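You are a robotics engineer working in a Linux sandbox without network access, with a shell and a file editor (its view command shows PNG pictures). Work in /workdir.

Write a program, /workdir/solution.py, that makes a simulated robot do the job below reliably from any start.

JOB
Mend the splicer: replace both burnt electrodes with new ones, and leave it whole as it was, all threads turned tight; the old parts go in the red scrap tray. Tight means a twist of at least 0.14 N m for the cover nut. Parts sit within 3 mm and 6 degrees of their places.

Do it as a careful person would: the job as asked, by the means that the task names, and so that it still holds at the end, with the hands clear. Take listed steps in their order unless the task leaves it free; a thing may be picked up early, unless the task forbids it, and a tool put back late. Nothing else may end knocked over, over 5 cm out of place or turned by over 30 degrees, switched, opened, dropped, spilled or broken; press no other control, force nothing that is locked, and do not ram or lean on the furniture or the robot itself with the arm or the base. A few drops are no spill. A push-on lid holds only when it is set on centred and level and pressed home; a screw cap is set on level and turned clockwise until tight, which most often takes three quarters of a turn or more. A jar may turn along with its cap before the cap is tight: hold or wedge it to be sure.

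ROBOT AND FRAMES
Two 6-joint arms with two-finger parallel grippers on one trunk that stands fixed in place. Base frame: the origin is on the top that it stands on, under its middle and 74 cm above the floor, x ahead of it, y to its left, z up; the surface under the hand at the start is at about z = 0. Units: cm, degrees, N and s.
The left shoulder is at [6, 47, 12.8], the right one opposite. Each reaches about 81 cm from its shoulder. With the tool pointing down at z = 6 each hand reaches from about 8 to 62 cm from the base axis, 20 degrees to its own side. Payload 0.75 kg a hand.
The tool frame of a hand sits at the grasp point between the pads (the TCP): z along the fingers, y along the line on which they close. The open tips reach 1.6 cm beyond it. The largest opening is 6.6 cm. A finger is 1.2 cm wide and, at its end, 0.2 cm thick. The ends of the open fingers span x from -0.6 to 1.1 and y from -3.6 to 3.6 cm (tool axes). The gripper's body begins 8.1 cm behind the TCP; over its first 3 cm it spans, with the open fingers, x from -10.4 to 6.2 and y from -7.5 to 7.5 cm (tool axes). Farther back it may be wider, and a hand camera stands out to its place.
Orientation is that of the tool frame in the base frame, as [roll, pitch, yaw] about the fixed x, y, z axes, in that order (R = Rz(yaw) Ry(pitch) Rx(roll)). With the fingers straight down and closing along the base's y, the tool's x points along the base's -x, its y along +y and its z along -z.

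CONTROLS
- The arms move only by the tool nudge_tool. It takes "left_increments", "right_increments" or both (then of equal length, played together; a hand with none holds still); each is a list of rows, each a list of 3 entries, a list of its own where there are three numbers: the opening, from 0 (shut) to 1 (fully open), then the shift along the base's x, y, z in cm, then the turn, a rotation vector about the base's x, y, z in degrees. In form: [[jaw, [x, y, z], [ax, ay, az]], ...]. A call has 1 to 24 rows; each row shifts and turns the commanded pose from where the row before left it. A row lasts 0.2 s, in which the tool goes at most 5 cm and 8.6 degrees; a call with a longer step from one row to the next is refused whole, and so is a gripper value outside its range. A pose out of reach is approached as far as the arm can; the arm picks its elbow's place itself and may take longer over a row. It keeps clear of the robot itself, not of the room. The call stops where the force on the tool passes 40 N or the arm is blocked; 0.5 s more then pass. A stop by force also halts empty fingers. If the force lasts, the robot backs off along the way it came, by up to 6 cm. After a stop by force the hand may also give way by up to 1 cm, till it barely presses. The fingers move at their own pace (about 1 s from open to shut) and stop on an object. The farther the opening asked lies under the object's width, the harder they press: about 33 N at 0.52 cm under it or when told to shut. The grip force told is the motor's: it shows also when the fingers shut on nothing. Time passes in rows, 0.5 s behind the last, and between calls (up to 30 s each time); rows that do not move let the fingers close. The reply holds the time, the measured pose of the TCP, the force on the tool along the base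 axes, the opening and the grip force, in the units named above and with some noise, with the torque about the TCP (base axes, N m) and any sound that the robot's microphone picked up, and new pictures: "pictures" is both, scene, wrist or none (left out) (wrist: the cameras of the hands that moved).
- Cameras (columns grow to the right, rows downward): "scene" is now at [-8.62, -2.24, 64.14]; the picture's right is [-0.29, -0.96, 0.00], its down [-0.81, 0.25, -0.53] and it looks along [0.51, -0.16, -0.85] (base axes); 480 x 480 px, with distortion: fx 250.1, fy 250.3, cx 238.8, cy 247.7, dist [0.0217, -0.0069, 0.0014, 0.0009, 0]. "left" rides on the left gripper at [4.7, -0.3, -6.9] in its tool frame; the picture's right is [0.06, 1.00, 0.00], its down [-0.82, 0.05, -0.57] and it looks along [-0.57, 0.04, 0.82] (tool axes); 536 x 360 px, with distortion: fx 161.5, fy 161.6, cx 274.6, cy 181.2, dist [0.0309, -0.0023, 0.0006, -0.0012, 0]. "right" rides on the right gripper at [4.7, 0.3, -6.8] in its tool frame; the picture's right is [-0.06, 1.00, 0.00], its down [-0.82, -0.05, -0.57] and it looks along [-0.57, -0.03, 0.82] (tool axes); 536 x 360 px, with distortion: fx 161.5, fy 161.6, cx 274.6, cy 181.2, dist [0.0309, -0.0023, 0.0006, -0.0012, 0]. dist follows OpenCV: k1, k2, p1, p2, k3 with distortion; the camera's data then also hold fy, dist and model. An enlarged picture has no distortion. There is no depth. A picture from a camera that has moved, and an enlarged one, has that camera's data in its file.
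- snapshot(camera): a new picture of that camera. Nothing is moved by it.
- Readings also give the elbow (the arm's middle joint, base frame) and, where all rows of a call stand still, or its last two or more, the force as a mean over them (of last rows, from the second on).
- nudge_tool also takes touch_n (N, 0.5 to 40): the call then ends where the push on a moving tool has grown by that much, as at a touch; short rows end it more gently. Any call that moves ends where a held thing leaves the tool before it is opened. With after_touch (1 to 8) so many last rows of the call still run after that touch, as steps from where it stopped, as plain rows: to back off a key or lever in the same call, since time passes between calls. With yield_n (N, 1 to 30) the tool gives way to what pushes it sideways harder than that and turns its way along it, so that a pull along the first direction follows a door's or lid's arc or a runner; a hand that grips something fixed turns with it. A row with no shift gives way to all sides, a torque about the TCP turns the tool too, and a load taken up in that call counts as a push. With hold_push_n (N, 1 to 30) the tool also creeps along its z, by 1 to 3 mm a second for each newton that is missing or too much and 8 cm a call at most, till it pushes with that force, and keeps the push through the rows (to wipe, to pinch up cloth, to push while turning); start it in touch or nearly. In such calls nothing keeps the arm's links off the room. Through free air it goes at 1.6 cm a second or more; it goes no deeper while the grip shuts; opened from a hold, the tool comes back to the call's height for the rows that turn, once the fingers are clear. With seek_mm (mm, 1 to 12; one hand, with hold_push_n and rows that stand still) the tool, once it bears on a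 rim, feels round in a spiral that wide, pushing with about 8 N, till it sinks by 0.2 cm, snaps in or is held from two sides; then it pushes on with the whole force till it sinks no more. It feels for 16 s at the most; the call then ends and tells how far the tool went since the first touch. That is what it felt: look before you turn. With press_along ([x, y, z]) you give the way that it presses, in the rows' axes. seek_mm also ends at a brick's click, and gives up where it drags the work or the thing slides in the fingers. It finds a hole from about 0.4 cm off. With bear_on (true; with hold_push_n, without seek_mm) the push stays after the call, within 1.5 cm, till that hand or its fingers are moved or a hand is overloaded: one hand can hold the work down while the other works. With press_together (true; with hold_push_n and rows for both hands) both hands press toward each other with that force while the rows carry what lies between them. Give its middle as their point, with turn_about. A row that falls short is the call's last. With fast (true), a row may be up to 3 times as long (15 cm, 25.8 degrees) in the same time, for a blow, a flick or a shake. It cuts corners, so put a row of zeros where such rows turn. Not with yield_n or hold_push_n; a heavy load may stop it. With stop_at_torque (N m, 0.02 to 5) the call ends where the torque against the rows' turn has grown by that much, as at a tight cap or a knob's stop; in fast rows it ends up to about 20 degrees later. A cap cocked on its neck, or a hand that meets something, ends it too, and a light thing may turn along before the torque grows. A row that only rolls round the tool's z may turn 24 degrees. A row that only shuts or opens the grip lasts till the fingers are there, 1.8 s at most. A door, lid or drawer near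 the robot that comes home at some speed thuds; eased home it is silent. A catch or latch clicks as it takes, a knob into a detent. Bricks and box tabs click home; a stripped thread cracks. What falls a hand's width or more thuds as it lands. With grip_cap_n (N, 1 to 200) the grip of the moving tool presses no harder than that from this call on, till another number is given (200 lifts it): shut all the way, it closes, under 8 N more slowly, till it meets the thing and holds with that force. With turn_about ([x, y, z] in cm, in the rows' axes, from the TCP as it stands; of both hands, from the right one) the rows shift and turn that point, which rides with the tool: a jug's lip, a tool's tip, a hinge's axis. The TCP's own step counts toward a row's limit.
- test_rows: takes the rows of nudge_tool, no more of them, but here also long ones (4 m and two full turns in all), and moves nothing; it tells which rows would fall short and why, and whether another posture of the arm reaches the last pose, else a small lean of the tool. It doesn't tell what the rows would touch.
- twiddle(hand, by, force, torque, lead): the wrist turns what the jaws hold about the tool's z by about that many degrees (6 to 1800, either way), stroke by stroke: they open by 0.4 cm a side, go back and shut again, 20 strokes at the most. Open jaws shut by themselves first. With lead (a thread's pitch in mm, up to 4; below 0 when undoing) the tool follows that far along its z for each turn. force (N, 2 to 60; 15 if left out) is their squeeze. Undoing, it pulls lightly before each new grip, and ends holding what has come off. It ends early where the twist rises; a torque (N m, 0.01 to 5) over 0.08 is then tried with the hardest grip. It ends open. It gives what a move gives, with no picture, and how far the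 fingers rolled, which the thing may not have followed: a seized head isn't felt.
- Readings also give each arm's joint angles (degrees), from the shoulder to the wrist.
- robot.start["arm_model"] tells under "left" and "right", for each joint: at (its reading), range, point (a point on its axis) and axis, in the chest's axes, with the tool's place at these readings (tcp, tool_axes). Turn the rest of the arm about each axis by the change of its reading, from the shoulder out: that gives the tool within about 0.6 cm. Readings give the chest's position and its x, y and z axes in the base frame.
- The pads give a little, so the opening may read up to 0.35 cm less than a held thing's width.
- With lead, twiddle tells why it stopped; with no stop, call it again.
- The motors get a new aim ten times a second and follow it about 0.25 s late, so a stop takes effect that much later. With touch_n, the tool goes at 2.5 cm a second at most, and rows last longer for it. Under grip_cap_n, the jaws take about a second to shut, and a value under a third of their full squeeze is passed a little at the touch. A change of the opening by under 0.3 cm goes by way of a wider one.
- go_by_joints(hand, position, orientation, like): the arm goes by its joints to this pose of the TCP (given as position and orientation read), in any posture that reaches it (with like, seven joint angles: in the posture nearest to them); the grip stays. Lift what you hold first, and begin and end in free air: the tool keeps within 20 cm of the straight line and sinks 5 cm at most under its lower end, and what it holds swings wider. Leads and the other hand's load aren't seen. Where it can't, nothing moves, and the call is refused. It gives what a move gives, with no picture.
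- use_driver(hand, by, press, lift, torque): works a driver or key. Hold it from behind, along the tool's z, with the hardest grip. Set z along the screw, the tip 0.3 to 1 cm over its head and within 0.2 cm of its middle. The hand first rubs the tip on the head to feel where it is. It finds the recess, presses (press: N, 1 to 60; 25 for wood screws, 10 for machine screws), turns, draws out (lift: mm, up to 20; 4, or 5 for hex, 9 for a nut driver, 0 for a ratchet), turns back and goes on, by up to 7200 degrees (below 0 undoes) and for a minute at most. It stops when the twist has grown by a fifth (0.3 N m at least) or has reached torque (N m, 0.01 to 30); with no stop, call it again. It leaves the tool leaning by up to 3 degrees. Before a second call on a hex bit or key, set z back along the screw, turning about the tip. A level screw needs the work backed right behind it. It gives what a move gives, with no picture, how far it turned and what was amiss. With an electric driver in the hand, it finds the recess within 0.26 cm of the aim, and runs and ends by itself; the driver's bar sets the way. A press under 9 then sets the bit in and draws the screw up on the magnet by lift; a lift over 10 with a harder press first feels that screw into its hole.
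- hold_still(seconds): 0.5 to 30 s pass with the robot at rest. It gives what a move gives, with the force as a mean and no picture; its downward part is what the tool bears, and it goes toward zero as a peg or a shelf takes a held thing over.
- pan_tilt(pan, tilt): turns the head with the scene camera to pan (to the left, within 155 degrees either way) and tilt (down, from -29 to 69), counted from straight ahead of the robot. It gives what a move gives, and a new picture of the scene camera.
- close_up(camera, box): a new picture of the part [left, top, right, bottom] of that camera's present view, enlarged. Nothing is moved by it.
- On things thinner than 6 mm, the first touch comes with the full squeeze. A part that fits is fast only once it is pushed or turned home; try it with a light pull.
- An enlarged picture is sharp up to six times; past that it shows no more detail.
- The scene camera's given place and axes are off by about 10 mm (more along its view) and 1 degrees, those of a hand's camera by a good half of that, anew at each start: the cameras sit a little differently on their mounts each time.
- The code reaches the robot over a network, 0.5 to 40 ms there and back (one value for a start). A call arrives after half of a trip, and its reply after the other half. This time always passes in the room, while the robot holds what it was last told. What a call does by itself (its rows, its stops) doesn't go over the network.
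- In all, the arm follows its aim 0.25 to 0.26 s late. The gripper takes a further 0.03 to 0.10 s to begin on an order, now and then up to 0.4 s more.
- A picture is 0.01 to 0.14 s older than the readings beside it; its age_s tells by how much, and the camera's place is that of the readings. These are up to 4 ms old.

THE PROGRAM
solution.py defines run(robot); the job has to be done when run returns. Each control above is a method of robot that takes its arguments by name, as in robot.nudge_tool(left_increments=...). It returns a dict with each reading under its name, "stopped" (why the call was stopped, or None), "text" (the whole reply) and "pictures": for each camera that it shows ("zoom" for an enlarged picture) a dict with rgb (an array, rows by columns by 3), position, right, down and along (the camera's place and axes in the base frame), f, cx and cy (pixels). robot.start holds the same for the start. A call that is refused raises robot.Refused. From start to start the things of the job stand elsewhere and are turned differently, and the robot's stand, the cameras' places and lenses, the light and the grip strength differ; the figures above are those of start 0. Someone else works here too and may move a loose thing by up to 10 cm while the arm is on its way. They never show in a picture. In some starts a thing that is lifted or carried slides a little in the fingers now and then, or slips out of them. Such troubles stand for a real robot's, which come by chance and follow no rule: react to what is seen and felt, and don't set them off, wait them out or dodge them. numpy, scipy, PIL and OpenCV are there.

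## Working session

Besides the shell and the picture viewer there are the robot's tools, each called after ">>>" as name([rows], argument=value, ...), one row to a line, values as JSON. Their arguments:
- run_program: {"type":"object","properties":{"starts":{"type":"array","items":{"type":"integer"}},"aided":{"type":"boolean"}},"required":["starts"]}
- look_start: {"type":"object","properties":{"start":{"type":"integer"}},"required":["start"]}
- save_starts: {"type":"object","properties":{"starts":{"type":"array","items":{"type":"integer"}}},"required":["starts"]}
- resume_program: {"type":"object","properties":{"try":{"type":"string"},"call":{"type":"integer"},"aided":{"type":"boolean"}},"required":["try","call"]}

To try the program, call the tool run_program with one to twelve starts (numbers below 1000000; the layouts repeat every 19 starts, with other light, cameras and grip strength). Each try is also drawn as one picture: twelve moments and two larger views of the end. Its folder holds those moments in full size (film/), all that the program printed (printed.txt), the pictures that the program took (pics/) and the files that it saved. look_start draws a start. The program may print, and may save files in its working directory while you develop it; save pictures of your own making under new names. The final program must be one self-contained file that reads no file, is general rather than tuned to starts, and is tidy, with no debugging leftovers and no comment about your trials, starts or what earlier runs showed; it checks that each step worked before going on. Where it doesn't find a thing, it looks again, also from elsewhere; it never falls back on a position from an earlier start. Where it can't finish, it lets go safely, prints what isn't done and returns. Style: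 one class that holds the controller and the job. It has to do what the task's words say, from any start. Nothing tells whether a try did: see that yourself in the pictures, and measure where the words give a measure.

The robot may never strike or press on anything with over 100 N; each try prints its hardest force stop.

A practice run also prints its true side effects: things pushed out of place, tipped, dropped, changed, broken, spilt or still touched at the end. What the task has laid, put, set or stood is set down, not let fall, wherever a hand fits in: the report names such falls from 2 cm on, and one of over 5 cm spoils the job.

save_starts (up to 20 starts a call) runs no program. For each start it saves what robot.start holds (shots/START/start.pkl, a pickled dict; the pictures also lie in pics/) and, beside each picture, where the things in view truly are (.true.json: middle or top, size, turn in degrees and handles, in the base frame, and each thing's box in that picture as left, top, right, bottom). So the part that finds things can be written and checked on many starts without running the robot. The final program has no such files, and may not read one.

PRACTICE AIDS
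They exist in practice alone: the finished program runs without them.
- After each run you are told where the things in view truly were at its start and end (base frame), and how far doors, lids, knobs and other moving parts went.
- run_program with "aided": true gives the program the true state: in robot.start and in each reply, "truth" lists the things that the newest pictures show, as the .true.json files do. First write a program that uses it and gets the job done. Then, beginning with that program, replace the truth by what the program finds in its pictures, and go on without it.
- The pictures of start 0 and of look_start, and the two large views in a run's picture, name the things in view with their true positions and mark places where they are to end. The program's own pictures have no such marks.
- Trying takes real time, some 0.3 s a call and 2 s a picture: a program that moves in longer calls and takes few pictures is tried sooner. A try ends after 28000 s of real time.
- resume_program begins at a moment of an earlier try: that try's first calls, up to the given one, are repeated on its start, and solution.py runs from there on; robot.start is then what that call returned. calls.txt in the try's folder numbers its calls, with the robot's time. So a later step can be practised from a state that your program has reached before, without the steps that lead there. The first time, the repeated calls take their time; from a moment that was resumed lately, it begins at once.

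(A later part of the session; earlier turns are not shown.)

```bash
cd /workdir; sed -n 461,920p src/d_job.py
```

```text
        none."""
        back, yaw = (grid.ravel() for grid in np.meshgrid([4, 9, 14, 20, 27], np.arange(0, 360, 20)))
        T = tips(point[0] - back * np.cos(np.radians(yaw)), point[1] - back * np.sin(np.radians(yaw)),
                 point[2] + 3 + back / 4, yaw)
        cost = self.cost(arm, T, FULL_OPENING, NO_LOAD, self.obstacles()) + back / 2
        cost += 0 if side is None else 4 * np.cos(np.radians(yaw - side))
        return backed(T[cost.argmin()], HOVER) if cost.min() < np.inf else None

    def peer(self, point, side=None):
        """Takes the nearest hand that can get there to a vantage over the point; that arm, or None."""
        for arm in sorted(self.arms, key=lambda arm: polar(arm, point)[0]):
            goal = self.vantage(arm, point, side)
            self.make_way(arm)
            if goal is not None and self.route(arm, goal) is not None:
                self.open(arm, FULL_OPENING)
                self.go(arm, goal)
                return arm
        return None

    def search(self, item):
        """Looks for a thing with the head's camera, and then with the hands' from one place after another."""
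        self.make_way()
        leads = self.leads(item) if item.seat is not None and self.deck else []
        if self.find(None, item, self.table.middle, 75, leads) and item.on is not self.splicer \
                and not self.fallen(item):
            return
        last = self.table.middle if item.T is None else where(item)[:3, 3]
        points = self.table.places[10::20, 10::20][self.table.top[10::20, 10::20]]
        points = sorted(points, key=lambda point: np.linalg.norm(point - last))[:10]
        close = [] if item.T is None else [(last + [0, 0, 1], side) for side in (None, 0, 120, 240)]
        for point, side in close + [(point + [0, 0, 12], None) for point in points]:
            arm = self.peer(point, side)
            if arm and self.find(arm, item, point, 18, leads):
                return
        raise Setback(f'the {item.name} is nowhere to be seen')

    def survey(self, things):
        """Charts the table with the head's camera, and notes where it shows these things."""
        self.make_way()
        self.head = make_view(self.listen(self.robot.pan_tilt(pan=0, tilt=69))['pictures']['scene'])
        self.head.T[:3, 3] -= self.head_error
        view = self.look(None, np.zeros(3), 1.0)
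        mat, places = chart(view, mat_mask(view), np.array([10.0, 0.0, 0.0]), 70, 1.0)
        top = hull_of(mat > 0.5)
        self.table = NS(places=places, top=top, middle=places[top].mean(0),
                        room=cv2.distanceTransform(np.uint8(mat > 0.3), cv2.DIST_L2, 5))
        self.leaflet.T = silhouette_fit(view, self.leaflet.model, paper_mask(view, places[top]),
                                        places[::8, ::8][top[::8, ::8]])
        for item in things:
            self.find(None, item, *((self.table.middle, 75) if item.T is None else (where(item)[:3, 3], 14)))

    def observe(self, arm, item, spread):
        """Updates the pose of a thing before the hand, and of what it sits on. If it is not where it was, the hand's
        camera searches round that place. Returns the picture."""
        view = self.look(arm)
        root = self.splicer if self.seated(item) else item
        for other in (self.tray, self.holder, self.splicer):
            if spread is ROUGH and other is not root and other.T is not None and apart(other.T, where(item)) < 10:
                self.track(view, other, ROUGH, item)
        loose = None if spread is ROUGH or item is self.hood else item
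        if not self.track(view, root, FALLEN if self.fallen(root) else spread, loose) \
                and not (spread is ROUGH and self.find(arm, root, where(root)[:3, 3], 13)):
            raise Setback(f'the {root.name} is not where it was')
        if root is self.splicer:
            self.level(arm, view)
        if root is not item and not self.track(view, item, (0.25, 0.2, 1.5, 3.0)):
            raise Setback(f'the {item.name} is not seen in the splicer')
        return view

    def level(self, arm, view):
        """Corrects the hand's lean by the splicer's tilt as this view showed it, since the splicer stands level."""
        change = np.cross(self.splicer.T[:3, 2], [0, 0, 1])
        correction = pose(arm.T[:3, 3], turn(change)) @ pose(-arm.T[:3, 3])
        arm.lean = arm.lean + about(2, -polar(arm, arm.T[:3, 3])[1]) @ change
        arm.T, view.T, self.splicer.T = correction @ arm.T, correction @ view.T, correction @ self.splicer.T
        view.fingers = placed(fingers(arm.width), arm.T)

    def calibrate_eye(self, arm):
        """Finds where a hand's camera truly sits, by the fingers in its picture."""
        for width in (4.4, 3.0, 5.4):
            self.open(arm, width)
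            view = self.look(arm, apply(arm.T, TIPS), 2.6)
            view.T = arm.eye
            rough = max((fit(view, fingers(width), pose(depth * view.T[:3, 2]), (0.45, 0.45, 0.4, 0.4), TIPS, [], GREY)
                         for depth in (-1.5, 0, 1.5)), key=merit)
            result = fit(view, fingers(width), pose(apply(rough.T, TIPS) - TIPS), (0.2, 0.2, 0.4, 0.4), TIPS, [], GREY)
            if result.quality > 0.75:
                arm.eye = inv(result.T) @ arm.eye
                return
        raise Setback(f'the {arm.name} camera does not show its fingers')

    def calibrate_lean(self, arm):
        """Finds how a hand truly leans, by a look at the splicer, if it can get near that."""
        top = apply(self.splicer.T, self.hood.cue.patch)
        goal = self.vantage(arm, top - [0, 0, 1.5])
        if goal is None:
            return
        self.open(arm, FULL_OPENING)
        self.travel(arm, goal)
        if not self.find(arm, self.splicer, top, 14, spread=LOST):
            raise Setback(f'the {arm.name} camera does not show the splicer')
        for spread in ((0.5, 0.5, 3.0, 2.0), (0.3, 0.3, 1.5, 1.0)):
            view = self.look(arm, apply(self.splicer.T, (0, 0, 2)), 1.5)
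            self.track(view, self.splicer, spread)
            self.level(arm, view)

    # ------------------------------------------------------------ picking and putting

    def pick(self, way, item):
        """Takes a part up; False if it has moved so far that another way may be better."""
        arm, grasp, before = way.arm, way.grasp, where(item)
        self.open(arm, grasp.opening)
        self.travel(arm, backed(before @ grasp.T, HOVER))
        self.observe(arm, item, ROUGH)
        if apart(before, where(item)) > 2.5 or np.degrees(np.linalg.norm(gap(before, where(item))[3:])) > 14:
            return False
        self.line(arm, backed(steadied(item, where(item)) @ grasp.T, NEAR))
        self.observe(arm, item, FINE)
        lying, seated = steadied(item, where(item)), self.seated(item)
        self.settle(arm, backed(lying @ grasp.T, NEAR - 0.3), within=0.12, height=0.3)
        short = self.lower(arm, lying @ grasp.T, 0.5)
        if short > 0.45:
            raise Setback(f'the fingers met something on their way to the {item.name}')
        if seated and item in self.nuts:
            self.unscrew(arm, item)
            item.T = pose(apply(inv(arm.T), where(item)[:3, 3]), inv(grasp.T)[:3, :3])
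        else:
            self.settle(arm, backed(lying @ grasp.T, short if short > 0.2 else 0), within=0.1)
            self.shut(arm, item, grasp)
            item.T = inv(arm.T) @ lying @ grasp.T @ inv(grasp.held)
        rise, item.on = item.entry + 0.3 if item.on is self.splicer else 0.0, arm
        self.snapped &= item is not self.hood
        if rise:
            self.line(arm, at(z=rise) @ arm.T, 0.3)
        self.line(arm, backed(arm.T, HOVER - rise), 0.8)
        self.check_grip(arm, item)
        return True

    def check_grip(self, arm, item, least=EMPTY):
        if arm.width < least:
            raise Setback(f'the {item.name} slid out of the fingers')

    def check_hold(self, arm, view, item):
        """Updates how a part lies in the fingers, where it may have slid or swung round; False if it has swung."""
        self.check_grip(arm, item)
        before = where(item)
        found = [self.match(view, item, before, (0.2, 0.25, 2.0 if item.turns else 0.7, 2.0))]
        if found[0].quality < 0.88:
            for swing, slide in product((0, -20, 20, -45, 45, -70, 70, -90, 90), (0, -0.5, 0.5)):
                change = moved(np.eye(4), TIPS - [0, 0, 0.3], np.array([0, 0, slide, 0, np.radians(swing), 0]))
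                found.append(self.match(view, item, arm.T @ change @ item.T, (0.3, 0.3, 8.0, 6.0) if swing else (
                    0.3, 0.3, 2.0 if item.turns else 0.7, 6.0)))
                found[-1].doubt += 55 if swing else 8
        best = max(found, key=evidence)
        if best.quality < CONFIRMED:
            raise Setback(f'the {item.name} is not seen in the fingers')
        item.T = inv(arm.T) @ best.T
        return angle(before[2, :3], best.T[2, :3]) < 6

    def put(self, way, item):
        """Sets a part down and lets go of it; False if it is not yet as it should be."""
        arm, carrier = way.arm, way.carrier

        def above(height):
            return at(z=height) @ where(carrier) @ way.place @ inv(item.T)

        if not (self.seat if carrier is self.splicer else self.set_down)(way, item, above):
            return False
        self.open(arm, min(max(way.grasp.opening, arm.width + 1.0), FULL_OPENING))
        self.line(arm, backed(arm.T, NEAR), 0.5)
        if carrier is self.splicer and item is not self.hood:
            self.observe(arm, item, FINE)
        self.line(arm, backed(arm.T, HOVER - NEAR))
        if carrier is not self.splicer:
            if not upright(way.place):
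                self.find(arm, item, where(item)[:3, 3], 5)
            self.observe(arm, item, ROUGH)
            return item.on is carrier
        off = gap(item.seat, item.T)
        return self.snapped if item is self.hood else np.hypot(*off[:2]) < 0.26 and abs(off[2]) < 0.22 and (
            not item.turns or np.degrees(np.linalg.norm(off[3:])) < 4.5)

    def set_down(self, way, item, above):
        """Lowers a part till it bears on the mat or the tray's floor; False if the way has to be planned anew."""
        arm, carrier = way.arm, way.carrier
        self.travel(arm, backed(above(0), HOVER))
        before = where(carrier)
        view = self.observe(arm, carrier, ROUGH) if carrier else self.look(arm)
        if not self.check_hold(arm, view, item) or apart(before, where(carrier)) > 2.5:
            return False
        if carrier:
            carrier.T = levelled(carrier.T)
            self.line(arm, above(3.0))
        self.line(arm, above(1.2))
        short = self.lower(arm, above(-1.2))
        self.check_grip(arm, item)
        if not 0.1 < short < 2.2:
            raise Setback(f'the {item.name} did not come to rest at the right height')
        item.on, item.T = carrier, inv(where(carrier)) @ steadied(item, where(item))
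        return True

    def seat(self, way, item, above):
        """Fits a part into its seat; False if the way has to be planned anew."""
        arm = way.arm
        self.travel(arm, above(4.5))
        before = self.splicer.T
        if item in self.nuts:
            self.roll(arm, self.sweep(arm, item)[0])
            way.place = at(*item.seat[:3, 3], heading(inv(self.splicer.T) @ where(item)))
        view = self.look(arm) if item is self.hood else self.observe(arm, self.splicer, ROUGH)
        if not self.check_hold(arm, view, item) or apart(before, self.splicer.T) > 2.5:
            return False
        self.line(arm, above(item.entry + 0.6))
        view = self.look(arm)
        if not self.check_hold(arm, view, item):
            self.line(arm, backed(arm.T, 3.0))
            return False
        if item is not self.hood and not self.track(view, self.splicer, FINE):
            raise Setback('the splicer is not where it was')
        (self.screw_on if item in self.nuts else self.slide_in)(arm, item, above)
        item.on, item.T = self.splicer, item.seat
        return True

    def touch_down(self, arm, item, above, rest):
        """Lowers a part onto its seat; how far above the height of its rest it meets something."""
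        self.settle(arm, above(item.entry + 0.3), item.T[:3, 3], 0.06, 0.2)
        short = self.lower(arm, above(rest - 0.7), 0.32) - 0.7
        self.check_grip(arm, item)
        return short

    def slide_in(self, arm, item, above):
        """Lowers a part into its guides, and feels about if it comes to bear on their rim."""
        short = self.touch_down(arm, item, above, 0.0)
        for x, y in WIGGLE[1:]:
            if short < 0.17 or item is self.hood and short < 0.5:
                break
            self.line(arm, pose(self.splicer.T[:3, :3] @ [0.12 * x, 0.12 * y, 0]) @ above(short - 0.25), 0.1, 0)
            if gap(above(short), arm.T)[2] < -0.1:
                self.lower(arm, above(-0.7), 0.32)
            short = gap(above(0), arm.T)[2]
        if item is self.hood and short < 0.6:
            self.press_home(arm)
        elif -0.5 < short < 0.17:
            self.relax(arm)
        else:
            raise Setback(f'the {item.name} does not go into its seat')

    def press_home(self, arm):
        """Presses the hood down, and feels about until it snaps in. The push stays on while the fingers let go."""
        rest = arm.T
        for x, y in WIGGLE:
            self.line(arm, pose(self.splicer.T[:3, :3] @ [0.2 * x, 0.2 * y, -0.9]) @ rest, 0.3, 0)
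            if self.snapped:
                return

    def sight_deck(self, way):
        """Measures the splicer from where the hand will set the hood on it, since the hood will hide it then."""
        self.open(way.arm, FULL_OPENING)
        for spread, height in ((ROUGH, HOVER), (FINE, 0.0)):
            self.travel(way.arm, backed(self.splicer.T @ way.place @ way.grasp.T, height + NEAR))
            self.observe(way.arm, self.splicer, spread)

    # ------------------------------------------------------------ the nuts

    def sweep(self, arm, nut):
        """The angles between which the hand can roll freely where it is."""
        angles = np.arange(-150, 151, 15)
        q = np.c_[np.tile(arm.q[:5], (len(angles), 1)), np.radians(angles)]
        free = clearance(arm, q, nut.grasps[0].opening, NO_LOAD, self.obstacles(self.splicer)) > 0
        now = np.degrees(arm.q[5])
        return (max([-150, *(angles[~free & (angles < now)] + 15)]), min([150, *(angles[~free & (angles > now)] - 15)]))

    def regrip(self, arm, nut, roll):
        """Lets go of a nut, rolls the hand to this angle and grips the nut again, right on its axis."""
        grasp = nut.grasps[0]
        self.relax(arm)
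        self.open(arm, grasp.opening)
        self.roll(arm, roll)
        self.observe(arm, self.splicer, FINE)
        axis = apply(self.splicer.T, nut.T[:3, 3])
        self.settle(arm, at(*axis, heading(arm.T) + 180) @ grasp.T, (0, 0, TIPS[2]))
        self.shut(arm, nut, grasp)

    def comes_off(self, arm):
        """Pulls lightly at what the hand holds; how far that lifts it, or 0 if it is fast."""
        self.relax(arm)
        height, reach = arm.T[2, 3], polar(arm, arm.T[:3, 3])[0]
        self.follow(arm, [arm.q - [0, 0.45 / reach, 0, 0, 0, 0]], 0)
        return arm.T[2, 3] - height if arm.T[2, 3] > height + 0.15 else 0.0

    def unscrew(self, arm, nut):
        """Turns a nut until a light pull lifts it."""
        (low, high), (x, y, down) = self.sweep(arm, nut), nut.seat[:3, 3]
        nut.T = at(x, y, np.clip(nut.T[2, 3], down, down + THREAD_LENGTH))
        for _ in range(3600 // max(high - low, 60)):
            self.regrip(arm, nut, high)
            self.roll(arm, low)
            self.check_grip(arm, nut, KNURL)
            nut.T = at(x, y, min(nut.T[2, 3] + THREAD_PITCH * (high - low) / 360, down + THREAD_LENGTH))
            if nut.T[2, 3] > down + 0.7 * THREAD_LENGTH and (lifted := self.comes_off(arm)):
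                nut.T = at(z=lifted) @ nut.T
                return
        raise Setback(f'the {nut.name} does not come off')

    def screw_on(self, arm, nut, above):
        """Sets a nut on its stud and tightens it. Where on the camera's line of sight the nut is held shows only as
        it touches the stud."""
        for _ in range(3):
            short = self.touch_down(arm, nut, above, THREAD_LENGTH)
            if abs(short) < 0.2:
                return self.tighten(arm, nut)
            sight = apply(nut.T, nut.cue.patch) - arm.eye[:3, 3]
            nut.T = pose(sight * short / sight[2]) @ nut.T
            self.line(arm, at(z=0.6) @ arm.T, 0.3)
        raise Setback(f'the {nut.name} does not meet its stud')

    def tighten(self, arm, nut):
        """Turns a nut down until it is tight. The fingers let go of it only once its thread is felt to hold; if they
        slide round it before it is clearly tight, they take a new grip."""
        (low, high), (x, y, down) = self.sweep(arm, nut), nut.seat[:3, 3]
        turned, idle, borne, stalled = 0.0, [], [], False
        self.follow(arm, [arm.q + np.radians([0, 0.15, 0, 0, 0, 0])], 0)
        while turned < 3000 and len(borne) < 4 and max(borne, default=0) < TIGHT + 0.025:
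            if stalled or np.degrees(arm.q[5]) > high - 5:
                if nut.on is arm and self.comes_off(arm):
                    raise Setback(f'the {nut.name} does not catch its thread')
                nut.on, nut.T = self.splicer, at(x, y, down + max(THREAD_LENGTH - THREAD_PITCH * turned / 360, 0))
                self.regrip(arm, nut, low)
            start, friction = np.degrees(arm.q[5]), np.clip(np.median(idle or [0.05]), 0.02, 0.08)
            if not stalled and self.roll(arm, min(start + 150, high), 6.5, stop_at_torque=0.1) \
                    and arm.twist < friction + 0.06:
                idle.append(arm.twist)
            elif stalled := (twist := self.snug(arm) - friction) > 0.08:
                borne.append(twist)
            turned += np.degrees(arm.q[5]) - start
            self.check_grip(arm, nut, KNURL)
        self.relax(arm)
        nut.on, nut.T = self.splicer, at(x, y, down + max(THREAD_LENGTH - THREAD_PITCH * turned / 360, 0))
        if max(borne, default=0) < TIGHT or nut.T[2, 3] > down + 0.2 * THREAD_LENGTH:
            raise Setback(f'the {nut.name} jams or does not get tight')

    def snug(self, arm):
        """Turns on in small steps, until the twist is ample or the fingers must be sliding; the highest twist."""
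        twists = [0.0, arm.twist]
        while len(twists) < 14 and np.mean(twists[-2:]) < TIGHT + 0.09 and arm.aim[5] < LIMITS[1, 5]:
            self.roll(arm, np.degrees(arm.aim[5]) + 2.5)
            twists = sorted([*twists, arm.twist])
        return np.mean(twists[-2:])

    # ------------------------------------------------------------ the job

    def recover(self, item):
        """Draws the hands back after a setback and finds everything on the table anew."""
        for arm in self.arms:
            if item.on is arm and arm.width < EMPTY:
                item.on, item.T = None, levelled(where(item), 0.0)
            if not at_home(arm):
                if item.on is not arm and arm.jaw == 0:
                    self.open(arm, min(arm.width + 1.2, FULL_OPENING))
                if reachable(solve(arm, backed(arm.T, HOVER))):
                    self.line(arm, backed(arm.T, HOVER), 0.8)
        self.survey([other for other in self.known() if other.on in (None, self.holder)
                     and other not in (item, self.leaflet)])
        if item.on not in self.arms:
            self.search(item)

    def move(self, item, carrier):
        """Takes a part into the splicer, into the tray or (carrier None) onto the mat. After a setback a part that
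        is still held is first put on the mat, for a new grip."""
        trouble, effort, self.deck = None, 0, None
        while effort < TRIES:
            try:
                effort += 1
                self.deck = self.deck or self.chart_deck(item)
                if trouble:
                    effort += 3
                    self.recover(item)
                    effort -= 3
                way = self.plan(item, None if trouble and item.on in self.arms else carrier)
                trouble = None
                if item is self.hood and way.carrier is self.splicer and item.on not in (way.arm, self.splicer):
                    self.sight_deck(way)
                if (item.on is way.arm or self.pick(way, item)) and self.put(way, item) and way.carrier is carrier:
                    return
            except Setback as setback:
                trouble = setback
        raise trouble or Setback(f'the {item.name} does not stay in its place')

    def insist(self, step):
        """Takes a step that moves no part, and after a setback takes it anew."""
        for _ in range(3):
            with suppress(Setback):
                return step()
            with suppress(Setback):
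                self.recover(self.splicer)
        step()

    def prepare(self):
        """Clears the head's view, and calibrates the cameras and the hands."""
        for arm in self.arms:
            home = solve(arm, arm.home)
            self.follow(arm, joint_path([arm.q, np.r_[arm.q[0], home[1:5], arm.q[5]], home])[1:])
            self.calibrate_eye(arm)
        self.survey([])
        self.search(self.splicer)
        seen = self.splicer.T
        for arm in sorted(self.arms, key=lambda arm: -polar(arm, seen[:3, 3])[0]):
            self.calibrate_lean(arm)
        error = (seen - self.splicer.T)[:3, 3] * [1, 1, 0]
        self.head_error = error if np.linalg.norm(error) < 4 else np.zeros(3)
        self.survey([self.holder])
        for item in (self.tray, *self.new):
            self.search(item)

    def orient(self):
        """Finds out which way round the splicer stands, now that its inside shows."""
        view = self.look(self.peer(apply(self.splicer.T, (0, 0, 3))), self.splicer.T[:3, 3], 1.5)
        fits = [self.match(view, self.splicer, self.splicer.T @ at(yaw=yaw), ROUGH) for yaw in (0, 180)]
        best = max(fits, key=merit)
        if best.quality < 0.78:
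            raise Setback('the inside of the splicer is not seen')
        self.splicer.T, self.hood.seat = best.T, at(yaw=0 if best is fits[0] else 180)

    def steps(self):
        stages = [('take off', [self.hood], None), ('take off', [self.bridge, *self.nuts, *self.covers], None),
                  ('scrap', self.burnt, self.tray), ('fit', self.new, self.splicer),
                  ('put back', [*self.covers, *self.nuts, self.bridge, self.hood], self.splicer)]
        steps = [(f'{verb} the {item.name}', partial(self.move, item, carrier))
                 for verb, items, carrier in stages for item in items]
        return [('find the things', partial(self.insist, self.prepare)), steps[0],
                ('look into the splicer', partial(self.insist, self.orient)), *steps[1:]]

    def leave(self):
        """Sets down what a hand still holds and takes the hands home."""
        for arm in self.arms:
            with suppress(Setback, self.robot.Refused):
                if self.load_of(arm):
                    self.move(self.load_of(arm), None)
        with suppress(Setback, self.robot.Refused):
            self.make_way()

    def run(self):
        steps = self.steps()
        try:
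            while steps:
                steps[0][1]()
                steps.pop(0)
        except (Setback, self.robot.Refused) as trouble:
            print(f'Stopped: {trouble}. Not done: {", ".join(name for name, _ in steps)}.')
        self.leave()


def run(robot):
    SplicerRepair(robot).run()
```

```bash
cd /workdir; cat src/b_things.py; cat src/z_dev.py
```

```text
# ---------------------------------------------------------------- the things

MAT, GREY, DARK, PLATE, BLACK = (65, 160, 115), (160, 163, 165), (62, 62, 64), (88, 88, 88), (30, 32, 30)
BLUE, BRASS, GREEN, ORANGE, RED = (55, 90, 210), (235, 190, 50), (20, 160, 50), (235, 140, 55), (200, 45, 45)
WHITE, CREAM, STEEL, BROWN, SOOT = (245, 245, 240), (190, 190, 180), (185, 185, 185), (170, 105, 70), (50, 35, 30)
DECK_HEIGHT = 10.0
THREAD_PITCH, THREAD_LENGTH = 0.1, 0.5
DOWN = np.diag([-1.0, 1.0, -1.0])
TIPS = np.array([0.3, 0.0, 1.6])
LEANS = (-42, 35)


def tips(x, y, z, yaw, lean=0.0):
    """The tool's pose with the middle between its finger tips at this place; it leans about its closing line."""
    return at(x, y, z, yaw) @ pose(R=about(1, np.radians(lean)) @ DOWN) @ pose(-TIPS)


def fingers(width):
    """Both fingers in the tool's frame, each as its end and its root."""
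    end = np.array([(0.8, 0, 1.6), (0.8, 0.153, 1.6), (-0.2, 0, 1.6), (-0.2, 0.153, 1.6)])
    root = np.array([(1.75, 0.508, -3.4), (1.75, 2.43, -3.4), (-2.03, 0.508, -3.4), (-2.03, 2.43, -3.4)])
    cut = end + 0.4 * (root - end)
    return [solid((corners + [0, width / 2, 0]) * [1, side, 1], BLACK, weight)
            for side in (-1, 1) for corners, weight in ((np.r_[end, cut], 1), (np.r_[cut, root], 0))]


def thing(name, model, colour, size, patch, turns, bulk=None, **more):
    """A thing whose pose T is given in the frame of what it is on (None for the table).

    It is found by a patch of this colour and size, and looks the same when turned by turns degrees. The hand keeps
    clear of its bulk. Its rests are the ways in which it can lie, the upright one first.
    """
    corners = np.vstack([s.points for s in model])
    bulk = bulk or [solid(corners)]
    return NS(name=name, model=model, bulk=bulk, corners=corners, turns=turns, T=None, on=None,
              radius=max(np.hypot(*s.points[:, :2].T).max() for s in bulk),
              cue=NS(colour=colour, size=size, patch=np.array(patch, float)),
              **{'rests': [np.eye(3)], 'seat': None, **more})


def where(item):
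    """The pose of a thing or a hand in the base frame; the table's frame is the base frame."""
    return np.eye(4) if item is None else where(item.on) @ item.T


def make_splicer():
    """The body, with its origin in the middle of the deck, the guide pins at -x and the studs at +x."""
    model = [box(7, 7, (-DECK_HEIGHT, 0), GREY, 0), box(4.9, 4.5, (0, 0.02), PLATE)]
    for s in (-1, 1):
        model += [box((s * 2.27, s * 4.6), 0.9, (0, 0.8), BLUE), box((s * 0.4, s * 1.7), 0.42, (0, 0.55), WHITE),
                  box((s * 5.25, s * 5.6), 5.2, (0, 0.47), DARK), box(5.6, (s * 4.85, s * 5.2), (0, 0.47), DARK),
                  lathe(1.8, s * 2.7, [(0.3, 0), (0.3, 2.0), (0.2, 2.22)], STEEL, 0),
                  lathe(-1.8, s * 2.7, [(0.25, 0), (0.25, 2.4), (0.15, 2.6)], STEEL, 0)]
        for a in (-1, 1):
            model += [box((a * 0.7, a * 0.9), (s * 1.6, s * 3.8), (0, 0.3), BRASS),
                      box(0.9, (s * 2.7 + a * 0.9, s * 2.7 + a * 1.1), (0, 0.3), BRASS),
                      lathe(s * 6.6, a * 6.6, [(0.85, -DECK_HEIGHT), (0.85, -0.6)], ORANGE, 0)]
    bulk = [box(7.5, 7.5, (-DECK_HEIGHT, 0.8)), box(2.1, 3, (0, 2.6))]
    return thing('splicer', model, BLUE, 11.0, (0, 0, 0.8), 180, bulk)


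def make_tray():
    rim = [(a * x, b * y) for a in (-1, 1) for b in (-1, 1) for x, y in ((6, 3.6), (5.74, 4.24), (5.1, 4.5))]
    model = [solid([(x, y, z) for x, y in rim for z in (0, 2.2)], RED)]
    return thing('scrap tray', model, RED, 10.0, (0, 0, 1.5), 180, [box(6, 4.5, (0, 2.6))], floor=0.4)


def make_holder():
    return thing('electrode holder', [box(4, 3.6, (0, 0.6), CREAM)], WHITE, 7.5, (0, 0, 0.6), 180, floor=0.6)


def make_leaflet():
    """A leaning board on two props and a foot."""
    board = [(x, y + thick, z) for x in (-21, 21) for y, z in ((-9.65, 0), (3.6, 26.5)) for thick in (0, 0.3)]
    props = [(x, y, z) for x in (-12.7, 12.7) for y, z in ((-9.3, 0), (9.0, 0), (2.5, 23.0))]
    model = [solid(board, WHITE), solid(props, WHITE), box(21, 9.65, (0, 0.3), WHITE)]
    return thing('leaflet', model, WHITE, 30.0, (0, 0, 13), 360, model)


def make_mast():
    """The mast of the robot's head, with its foot plate."""
    foot = lathe(0, 0, [(3.6, 0), (3.6, 0.01)]).points
    return [solid(np.vstack([foot, foot + [-24, 0, 55]])), lathe(0, 0, [(5.8, 0), (5.8, 2.5)])]


def grasp(T, width, opening, held=None, cost=0.0, slack=0.2):
    """The tool's pose in a part's frame: T as the fingers come with this opening, and held once they have shut on
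    this width, give or take the slack. The surest grasps cost nothing."""
    return NS(T=T, held=T if held is None else held, width=width, opening=opening, cost=cost, slack=slack)


def part(name, model, colour, size, patch, turns, seat, entry, grasps, holds, tipped, squeeze=200, bulk=None):
    """A part of the splicer. Its seat is given in the splicer's frame; it meets its guides when it is entry above
    that. Holds are the places where the fingers can take it however it lies, each as a point, the axis along which
    they close and the width. Tipped lists the axes and angles by which it may have fallen over."""
    return thing(name, model, colour, size, patch, turns, bulk, seat=seat, entry=entry, grasps=grasps, holds=holds,
                 rests=[np.eye(3)] + [about(axis, np.radians(by)) for axis, by in tipped], squeeze=squeeze)


def make_hood():
    model = [box(5.2, 4.8, (0, 4.5), (85, 85, 85), 0.5), box(2.52, 0.7, (4.5, 5.75), ORANGE)]
    return part('wind hood', model, ORANGE, 2.6, (0, 0, 5.75), 180, at(), 0.6,
                [grasp(tips(0, 0, 4.68, yaw), 1.4, 3.4) for yaw in (0, 180)], [((0, 0, 5.0), 1, 1.4)], [], bulk=model)


def make_bridge():
    model = [box((-2.5, -1.1), 3.6, (0, 0.95), GREEN), box((-1.1, 0.58), 0.7, (0.2, 0.95), GREEN)]
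    return part('mirror bridge', model, GREEN, 3.0, (-1.4, 0, 0.95), 360, at(z=1.7), 0.9,
                [grasp(tips(-0.96, 0, 0.18, yaw), 3.08, 4.2) for yaw in (90, -90)],
                [((-0.96, 0, 0.45), 0, 3.08), ((-0.3, 0, 0.55), 1, 1.4), ((-1.1, 0, 0.47), 2, 0.95)],
                [(1, 180), (1, -90)])


def make_nut(name, side):
    """A knurled head on a neck. It mirrors the room, so that it is bright only where it faces up."""
    model = [lathe(0, 0, rings, (level,) * 3, weight, 16, 0.3) for rings, level, weight in (
        ([(1.07, 1.78), (1.07, 1.8)], 200, 1.0), ([(1.07, 0.8), (1.07, 1.78)], 199, 0.3),
        ([(0.75, 0), (0.75, 0.8)], 230, 0.3))]
    grasps = [grasp(at(yaw=yaw) @ tips(-TIPS[0], 0, 0.72, 0), 2.13, 3.3) for yaw in range(0, 360, 90)]
    return part(name, model, WHITE, 2.0, (0, 0, 1.8), 0, at(1.8, side * 2.7, 1.7), 0.55, grasps,
                [((0, 0, 1.2), 1, 2.13), ((0, 0, 0.9), 2, 1.8)], [(1, 180), (1, 90), (1, -67), (1, -90)],
                bulk=[lathe(0, 0, [(1.15, 0), (1.15, 1.8)])])


def make_cover(name, side):
    model = [box((s * 0.97, s * 2.68), 1.1, (0, 1.7), BRASS) for s in (-1, 1)] + [box(0.97, 1.1, (1.3, 1.7), BRASS)]
    holds = [((x, 0, 0.85), *across) for x in (-1.8, 1.8) for across in ((1, 2.2), (2, 1.7))]
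    holds.append(((0, 0, 0.85), 0, 5.31))
    return part(name, model, BRASS, 3.2, (0, 0, 1.7), 180, at(0, side * 2.7, 0, 90 - 90 * side), 2.6,
                [grasp(tips(0, 0, 0.4, yaw), 5.31, 6.6) for yaw in (90, -90)], holds, [(0, 90), (0, 180), (0, -90)])


def make_electrode(name, side, block, needle):
    """A block with a needle toward its -y. In the splicer the fingers can only take it lengthwise, above the needle."""
    point = [(r * np.cos(a), y, 0.62 + r * np.sin(a))
             for a in np.arange(6) * np.pi / 3 for r, y in ((0.09, -0.8), (0.09, -2.05), (0.04, -2.4))]
    model = [box(0.6, 0.8, (0, 1.2), block), solid(point, needle)]
    grasps = [grasp(tips(0, 0, 0.85, yaw, lean), 1.6, 2.3, cost=abs(lean) / 5)
              for yaw in (0, 180) for lean in (0, -25, 25)]
    return part(name, model, block, 1.5, (0, 0, 1.2), 360, at(0, side * 2.7, 0, 90 - 90 * side), 0.6, grasps,
                [((0, 0, 0.6), axis, width) for axis, width in enumerate((1.2, 1.6, 1.2))], [(0, -90)], 20, model)


def fits_in(item, held):
    """Whether a part that is held so can go into the splicer: that takes one of its usual grasps."""
    return any(angle(usual.T[:3, 2], held[:3, 2]) < 6 and (angle(usual.T[:3, 1], held[:3, 1]) < 8 or not item.turns)
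               for usual in item.grasps)


def standing(item, R):
    """The pose in which a thing, turned by R, stands on the ground at the origin."""
    return pose((0, 0, -(item.corners @ R[2]).min()), R)


def steadied(item, T):
    """A pose with its slight tilt taken out, if it is that near to one of the thing's rests."""
    up = min((rest[2] for rest in item.rests), key=lambda up: angle(up, T[2, :3]))
    if angle(up, T[2, :3]) > 5:
        return T
    return pose(T[:3, 3], turn(np.cross(T[:3, :3] @ up, [0, 0, 1])) @ T[:3, :3])


def upright(T):
    return angle(T[:3, 2], (0, 0, 1)) < 6


def stances(item, held):
    """The poses in which a hand that holds a part so can set it down, each with a cost that grows with how far from
    upright the part comes to rest, and with how far it must tip to get there. The last resort is just as it hangs."""
    yield 60, standing(item, DOWN @ held[:3, :3].T)
    for rest in item.rests:
        across, closing, along = (rest @ held[:3, :3])[2]
        lean = np.degrees(np.arctan2(across, -along))
        excess = lean - np.clip(lean, *LEANS)
        if abs(closing) < 0.4 and abs(excess) < 25:
            R = rest @ turn(-np.radians(excess) * held[:3, 1])
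            yield angle(rest[2], (0, 0, 1)) / 4 + abs(excess) / 8, standing(item, R)


def makeshifts(item, around):
    """Grasps for a part that lies askew, or where the hand has no room for a usual one; they keep the fingers clear
    of the part itself, of the solids around it and of the ground."""
    T, found = where(item), []
    own, ground = placed(item.model, T), apply(T, item.corners)[:, 2].min() if not around else 0.0
    points = wireframe(own + around, 0.3)
    points = points[np.linalg.norm(points - T[:3, 3], axis=1) < item.radius + 5]
    for middle, axis, width in item.holds:
        if abs(T[2, axis]) > 0.5:
            continue
        down = T[2, axis] * T[:3, axis] - [0, 0, 1]
        down /= np.linalg.norm(down)
        for askew, clear in product((0, -15, 15, -30, 30) if item.radius < 2.5 else (0,), (0.8, 1.5)):
            opening = min(width + clear + abs(askew) / 30, FULL_OPENING)
            jaws = fingers(opening) + fingers(width + 0.5)
            jaw_points = wireframe(jaws, 0.5)
            for closing, lean, depth in product((T[:3, axis], -T[:3, axis]), (LEANS[0], -24, -12, 0, 12, 24, LEANS[1]),
                                                (0.3, 0.0, -0.3)):
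                R = np.c_[np.cross(closing, down), closing, down] @ about(1, np.radians(lean))
                held, come = (pose(apply(T, middle) + depth * down, turn(np.radians(by) * down) @ R) @ pose(-TIPS)
                              for by in (0, askew))
                ends = apply(come, jaw_points)
                room = min(distance(apply(inv(come), points), jaws[:4] if askew else jaws).min(),
                           distance(np.vstack([ends, apply(come, HAND)]), around).min(), ends[:, 2].min() - ground)
                if room > 0.08:
                    cost = 1 + abs(askew) / 8 + abs(lean) / 12 + 3 * (0.3 - depth) + 15 * max(0.4 - room, 0)
                    found.append(grasp(inv(T) @ come, width, opening, inv(T) @ held, cost, 0.55))
    return found



# ================================================================ DEV ONLY
import pickle as _pk, time as _tm, traceback as _tb, os as _os
np.set_printoptions(precision=2, suppress=True, linewidth=220)
_LOG = None
_S = NS(calls=0, views=0, t=0.0, t0=_tm.time(), depth=0, job=None, truth=None, reply=None, truths=[], drop=False, dropped=None, rng=None, lost=[])
def _six(T): return np.r_[T[:3, 3], Rot.from_matrix(T[:3, :3]).as_rotvec(degrees=True)]
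def log(*a):
    global _LOG
    if _LOG is None: _LOG = open('log.txt', 'w')
    print('%4d %4.0f %4.0f %s' % (_S.calls, _S.t, _tm.time() - _S.t0, ' ' * _S.depth), *a, file=_LOG, flush=True)
class _Robot:
    def __init__(s, r): s.r = r; s.start = r.start; s.Refused = r.Refused
    def __getattr__(s, n):
        def call(**k):
            try: reply = getattr(s.r, n)(**k)
            except s.r.Refused as e: _S.calls += 1; log('REFUSED', n, e); raise
            _S.calls += 1; _S.t = reply.get('t', _S.t)
            if 'left_position' in reply: _S.reply = reply
            if reply.get('stopped'): log('STOP', reply['stopped'][:150])
            for key in reply:
                if 'heard' in key and reply[key]: log('SOUND', key, reply[key])
            if n == 'test_rows' and 'short' in reply['text']: log('test_rows', reply['text'][:150])
            if reply.get('truth'): _S.truth = reply['truth']; _S.truths.append(reply['truth'])
            return reply
        return call
def _short(x):
    if isinstance(x, NS):
        if hasattr(x, 'name'): return x.name
        if hasattr(x, 'grasp'): return 'way(%s cost %.1f grasp %s to %s %s)' % (x.arm.name, x.cost, _six(x.grasp.T @ pose(TIPS, DOWN)).round(1), _short(x.carrier), _six(x.place).round())
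        if hasattr(x, 'held'): return 'g%.1f' % x.width
        if hasattr(x, 'rgb'): return 'v%d' % getattr(x, 'n', -1)
        if hasattr(x, 'quality'): return 'q %.2f d %.1f %s' % (x.quality, x.doubt, _six(x.T))
    if isinstance(x, np.ndarray): return str(_six(x @ pose(TIPS, DOWN)) if x.shape == (4, 4) else x if x.size < 8 else x.shape)
    if isinstance(x, (float, np.floating)): return '%.2f' % x
    if isinstance(x, list): return '[%d]' % len(x) if not x or not isinstance(x[0], np.ndarray) else ' '.join(str(p.round(1)) for p in x)
    if callable(x): return ''
    return str(x)
def _wrap(name, enter):
    f = getattr(SplicerRepair, name)
    def g(self, *a, **k):
        text = name + ' ' + ' '.join(_short(x) for x in a); c = _S.calls
        if enter: log('>', text); _S.depth += 1
        try: r = f(self, *a, **k)
        except Setback as e:
            _S.setbacks = getattr(_S, 'setbacks', 0) + (not getattr(e, 'told', 0))
            if _S.setbacks > MAXSET: log('SETBACK in', text, ':', e); raise SystemError('too many setbacks')
            if not getattr(e, 'told', 0): log('SETBACK in', text, ':', e); DROP or print('SB', _S.calls, str(e)[:70]); e.told = 1
            raise
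        finally: _S.depth -= enter
        extra = ''
        if name in ('track', 'find') and a[1].T is not None: extra = 'on %s %s' % (_short(a[1].on), _six(a[1].T))
        if name in ('settle', 'lower'): extra = 'calls %d err %s' % (_S.calls - c, apply(a[1], TIPS) - apply(a[0].T, TIPS))
        if name in ('shut', 'roll'): extra = 'w %.2f tw %.2f q5 %.1f lag %.2f z %.2f' % (a[0].width, a[0].twist, np.degrees(a[0].q[5]), np.degrees(a[0].aim - a[0].q)[5], a[0].T[2, 3])
        if name in ('level', 'calibrate_lean'): extra = 'lean %s' % np.degrees(a[0].lean)
        if name == 'check_hold': extra = 'held %s' % _six(inv(a[2].T) @ pose(TIPS, DOWN))
        if name == 'calibrate_eye': extra = str(a[0].eye[:3, 3])
        if name == 'follow':
            if len(a[1]) == 1 and a[0].jaw == 0 and VERBOSE: log('   follow1 z %.2f' % a[0].T[2, 3])
            return r
        if not enter or r is not None or extra: log('<' if enter else '-', name if enter else text, '=', _short(r), extra)
        return r
    setattr(SplicerRepair, name, g)
VERBOSE = False; MAXSET = 7; DROP = 0.4
for _n in 'leads move pick put seat slide_in screw_on press_home set_down find search survey recover unscrew tighten calibrate_lean orient sight_deck'.split(): _wrap(_n, 1)
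for _n in 'plan travel settle lower shut check_hold comes_off roll track level calibrate_eye follow'.split(): _wrap(_n, 0)
_send = SplicerRepair.send
def _send2(self, arm, aims, **k):
    before = arm.aim.copy(), arm.q.copy()
    try: return _send(self, arm, aims, **k)
    finally:
        with open('sends.pkl', 'ab') as f: _pk.dump((_S.calls, arm.name, before[0], before[1], np.array(aims), arm.q.copy(), arm.jaw, arm.width, _S.reply[arm.name + '_ft_force'], _S.reply[arm.name + '_torque'], _S.reply[arm.name + '_joint angles']), f)
SplicerRepair.send = _send2
_look, _match = SplicerRepair.look, SplicerRepair.match
def _look2(self, arm, *a, **k):
    _S.truth = None; v = _look(self, arm, *a, **k); _S.views += 1; v.n = _S.views
    d = dict(vars(v)); d['jpg'] = cv2.imencode('.jpg', d.pop('rgb').astype(np.uint8)[..., ::-1], [1, 95])[1]
    d['truth'] = _S.truth; d['state'] = {t.name: (t.on and t.on.name, t.T, where(t)) for t in self.known()}
    d['arm'] = arm and (arm.name, arm.T, arm.width)
    _os.makedirs('v', exist_ok=True); _pk.dump(NS(**d), open('v/%03d.pkl' % v.n, 'wb')); return v
def _match2(self, view, item, prior, spread, loose=None):
    r = _match(self, view, item, prior, spread, loose)
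    if spread[3] not in (12, 6): log('  match', _short(view), item.name, spread, _short(r), 'shift', gap(prior, r.T)[:3])
    if r.quality > .45 or spread[3] not in (12, 6):
      with open('v/fits.pkl', 'ab') as f: _pk.dump((view.n, item.name, prior, spread, loose and loose.name, r.T, r.quality), f)
    return r
SplicerRepair.look, SplicerRepair.match = _look2, _match2
_KIND = {'nut': 'cover nut', 'cover': 'electrode cover', 'burnt electrode': 'burnt electrode', 'new electrode': 'new electrode', 'bridge': 'mirror bridge', 'hood': 'wind hood'}
def _centre(item): return apply(where(item), (item.corners.min(0) + item.corners.max(0)) / 2)
def _true(job, item):
    kind = [v for k, v in _KIND.items() if item.name.endswith(k)][0]
    twins = [_centre(o) for o in job.known() if o is not item and o.name.endswith(kind.split()[-1]) and o.cue.colour == item.cue.colour]
    for truth in _S.truths[::-1]:
        mine = [t for t in truth if t['name'] == kind and 'centre' in t]
        far = lambda t: min([np.linalg.norm(t['centre'] - c) for c in twins] + [99])
        if len(mine) > len(twins) or mine and max(map(far, mine)) > 2: return max(mine, key=far)
_go, _search, _chart = SplicerRepair.go, SplicerRepair.search, SplicerRepair.chart_deck
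def _chart2(self, item):
    d = _chart(self, item); log('chart v%d' % _S.views); _pk.dump(d, open('v/chart%03d.pk' % _S.views, 'wb')); return d
def _go2(self, arm, goal):
    item = self.load_of(arm)
    if not (item and _S.drop): return _go(self, arm, goal)
    _S.drop = False; path = self.route(arm, goal)
    if path is None: raise Setback('no way')
    if _S.rng.random() > .15: self.follow(arm, path[1:_S.rng.integers(1, len(path)) + 1])
    log('DROP', item.name, 'from', _centre(item))
    self.open(arm, min(arm.width + 1.5, 6.6)); self.line(arm, backed(arm.T, 1.0)); self.open(arm, 0.0); self.robot.hold_still(seconds=2)
    _S.dropped = item; _S.truths = []
    raise Setback('dev drop')
def _search2(self, item):
    if item.seat is None or not _S.dropped: return _search(self, item)
    try: _search(self, item); fail = None
    except Setback as e: fail = e
    t = _true(self, item); err = np.linalg.norm(_centre(item) - t['centre']) if t else -1
    log('VERDICT', item.name, 'NONE' if fail else 'WRONG' if err > 1.8 else 'ok', 'err %.1f' % err, _centre(item), 'tilt %.0f' % angle(where(item)[:3, 2], (0, 0, 1)), 'true', t and (t['centre'], t['tilt'], t['yaw']))
    if t and t['centre'][2] > -1 and (fail or err > 1.8):
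        c = np.array(t['centre']); arm = self.peer(c + [0, 0, 1]); view = self.look(arm, c, 2.0 if arm else 6.0)
        place = np.r_[c[:2], max(c[2] - item.cue.patch[2] / 2, 10) if c[2] > 9 else 0]
        best = max((self.match(view, item, p, (0.8, 0.6, 14.0, 12.0) if c[2] > 9 else (1.0, .3, .8, 12.0)) for p in self.guesses(item, item.cue, place)), key=evidence)
        item.on = self.carrier_at(item, best.T[:3, 3]); item.T = inv(where(item.on)) @ best.T
        log('GUIDED v%d' % view.n, _short(best), _centre(item), 'tilt %.0f' % angle(where(item)[:3, 2], (0, 0, 1)))
    elif fail: raise SystemError('lost')
SplicerRepair.go, SplicerRepair.search, SplicerRepair.chart_deck = _go2, _search2, _chart2
def run(robot):
    _S.rng = np.random.default_rng(int(abs(robot.start['pictures']['scene']['rgb'].sum())) if 'scene' in robot.start.get('pictures', {}) else 1)
    r = _Robot(robot)
    if RESUME:
        job = SplicerRepair.__new__(SplicerRepair); state, first = _pk.load(open(RESUME, 'rb'))
        _S.reply = state['reply']; _S.calls = int(RESUME[:-4].split('_')[-1])
        fresh = SplicerRepair.__new__(SplicerRepair); fresh.synchronise = lambda arm: None
        fresh.__init__(NS(start=_pk.load(open('/workdir/shots/0/start.pkl', 'rb'))))
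        for old, new in zip(state['things'], fresh.things): vars(old).update({k: v for k, v in vars(new).items() if k not in ('T', 'on', 'seat')})
        vars(job).update({k: v for k, v in vars(fresh).items() if k != 'synchronise'})
        vars(job).update(state); job.robot = r; job.absorb(robot.start if 'left_position' in robot.start else state['reply'])
    else: job = SplicerRepair(r); first = 0
    steps = job.steps()[:LAST]
    def step(k, name, f):
        def g():
            log('=====', k, name)
            if k: _pk.dump(({**{a: b for a, b in vars(job).items() if a not in ('robot', 'steps')}, 'reply': {a: b for a, b in _S.reply.items() if a != 'pictures'}}, k), open('state%02d_%d.pkl' % (k, _S.calls), 'wb'))
            _S.setbacks = 0; _S.dropped = None; _S.drop = k not in (0, 2) and _S.rng.random() < DROP and _tm.time() - _S.t0 < 4500
            if not DROP: return f()
            if any(name.endswith(x) or x.endswith('cover') and k > 13 and k < 17 for x in _S.lost): return log('SKIPPED')
            try: f(); _S.dropped and (log('RECOVERED', name), print('recovered', k))
            except (Setback, SystemError) as e:
                log('GIVEUP', name, e); print('GIVEUP', k, e); _S.lost.append(name.split(' the ')[-1]); _S.setbacks = 0
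                item = [t for t in job.things if name.endswith(t.name)]
                if not item or job.seated(item[0]) and k < 10: raise SystemError('cannot go on')
                for arm in job.arms:
                    if job.load_of(arm): job.load_of(arm).T = None; job.load_of(arm).on = None
                    job.open(arm, 4.0 if arm.width < 3.5 else 6.6)
                    if not at_home(arm) and reachable(solve(arm, backed(arm.T, HOVER))): job.line(arm, backed(arm.T, HOVER))
        return name, g
    job.steps = lambda: [step(k, *s) for k, s in enumerate(steps)][first:]
    try: job.run()
    except Exception: log(_tb.format_exc()); print(_tb.format_exc()[-600:])
    log('END', {t.name: (t.on and t.on.name, _six(where(t)).round(1).tolist()) for t in job.known()})
```

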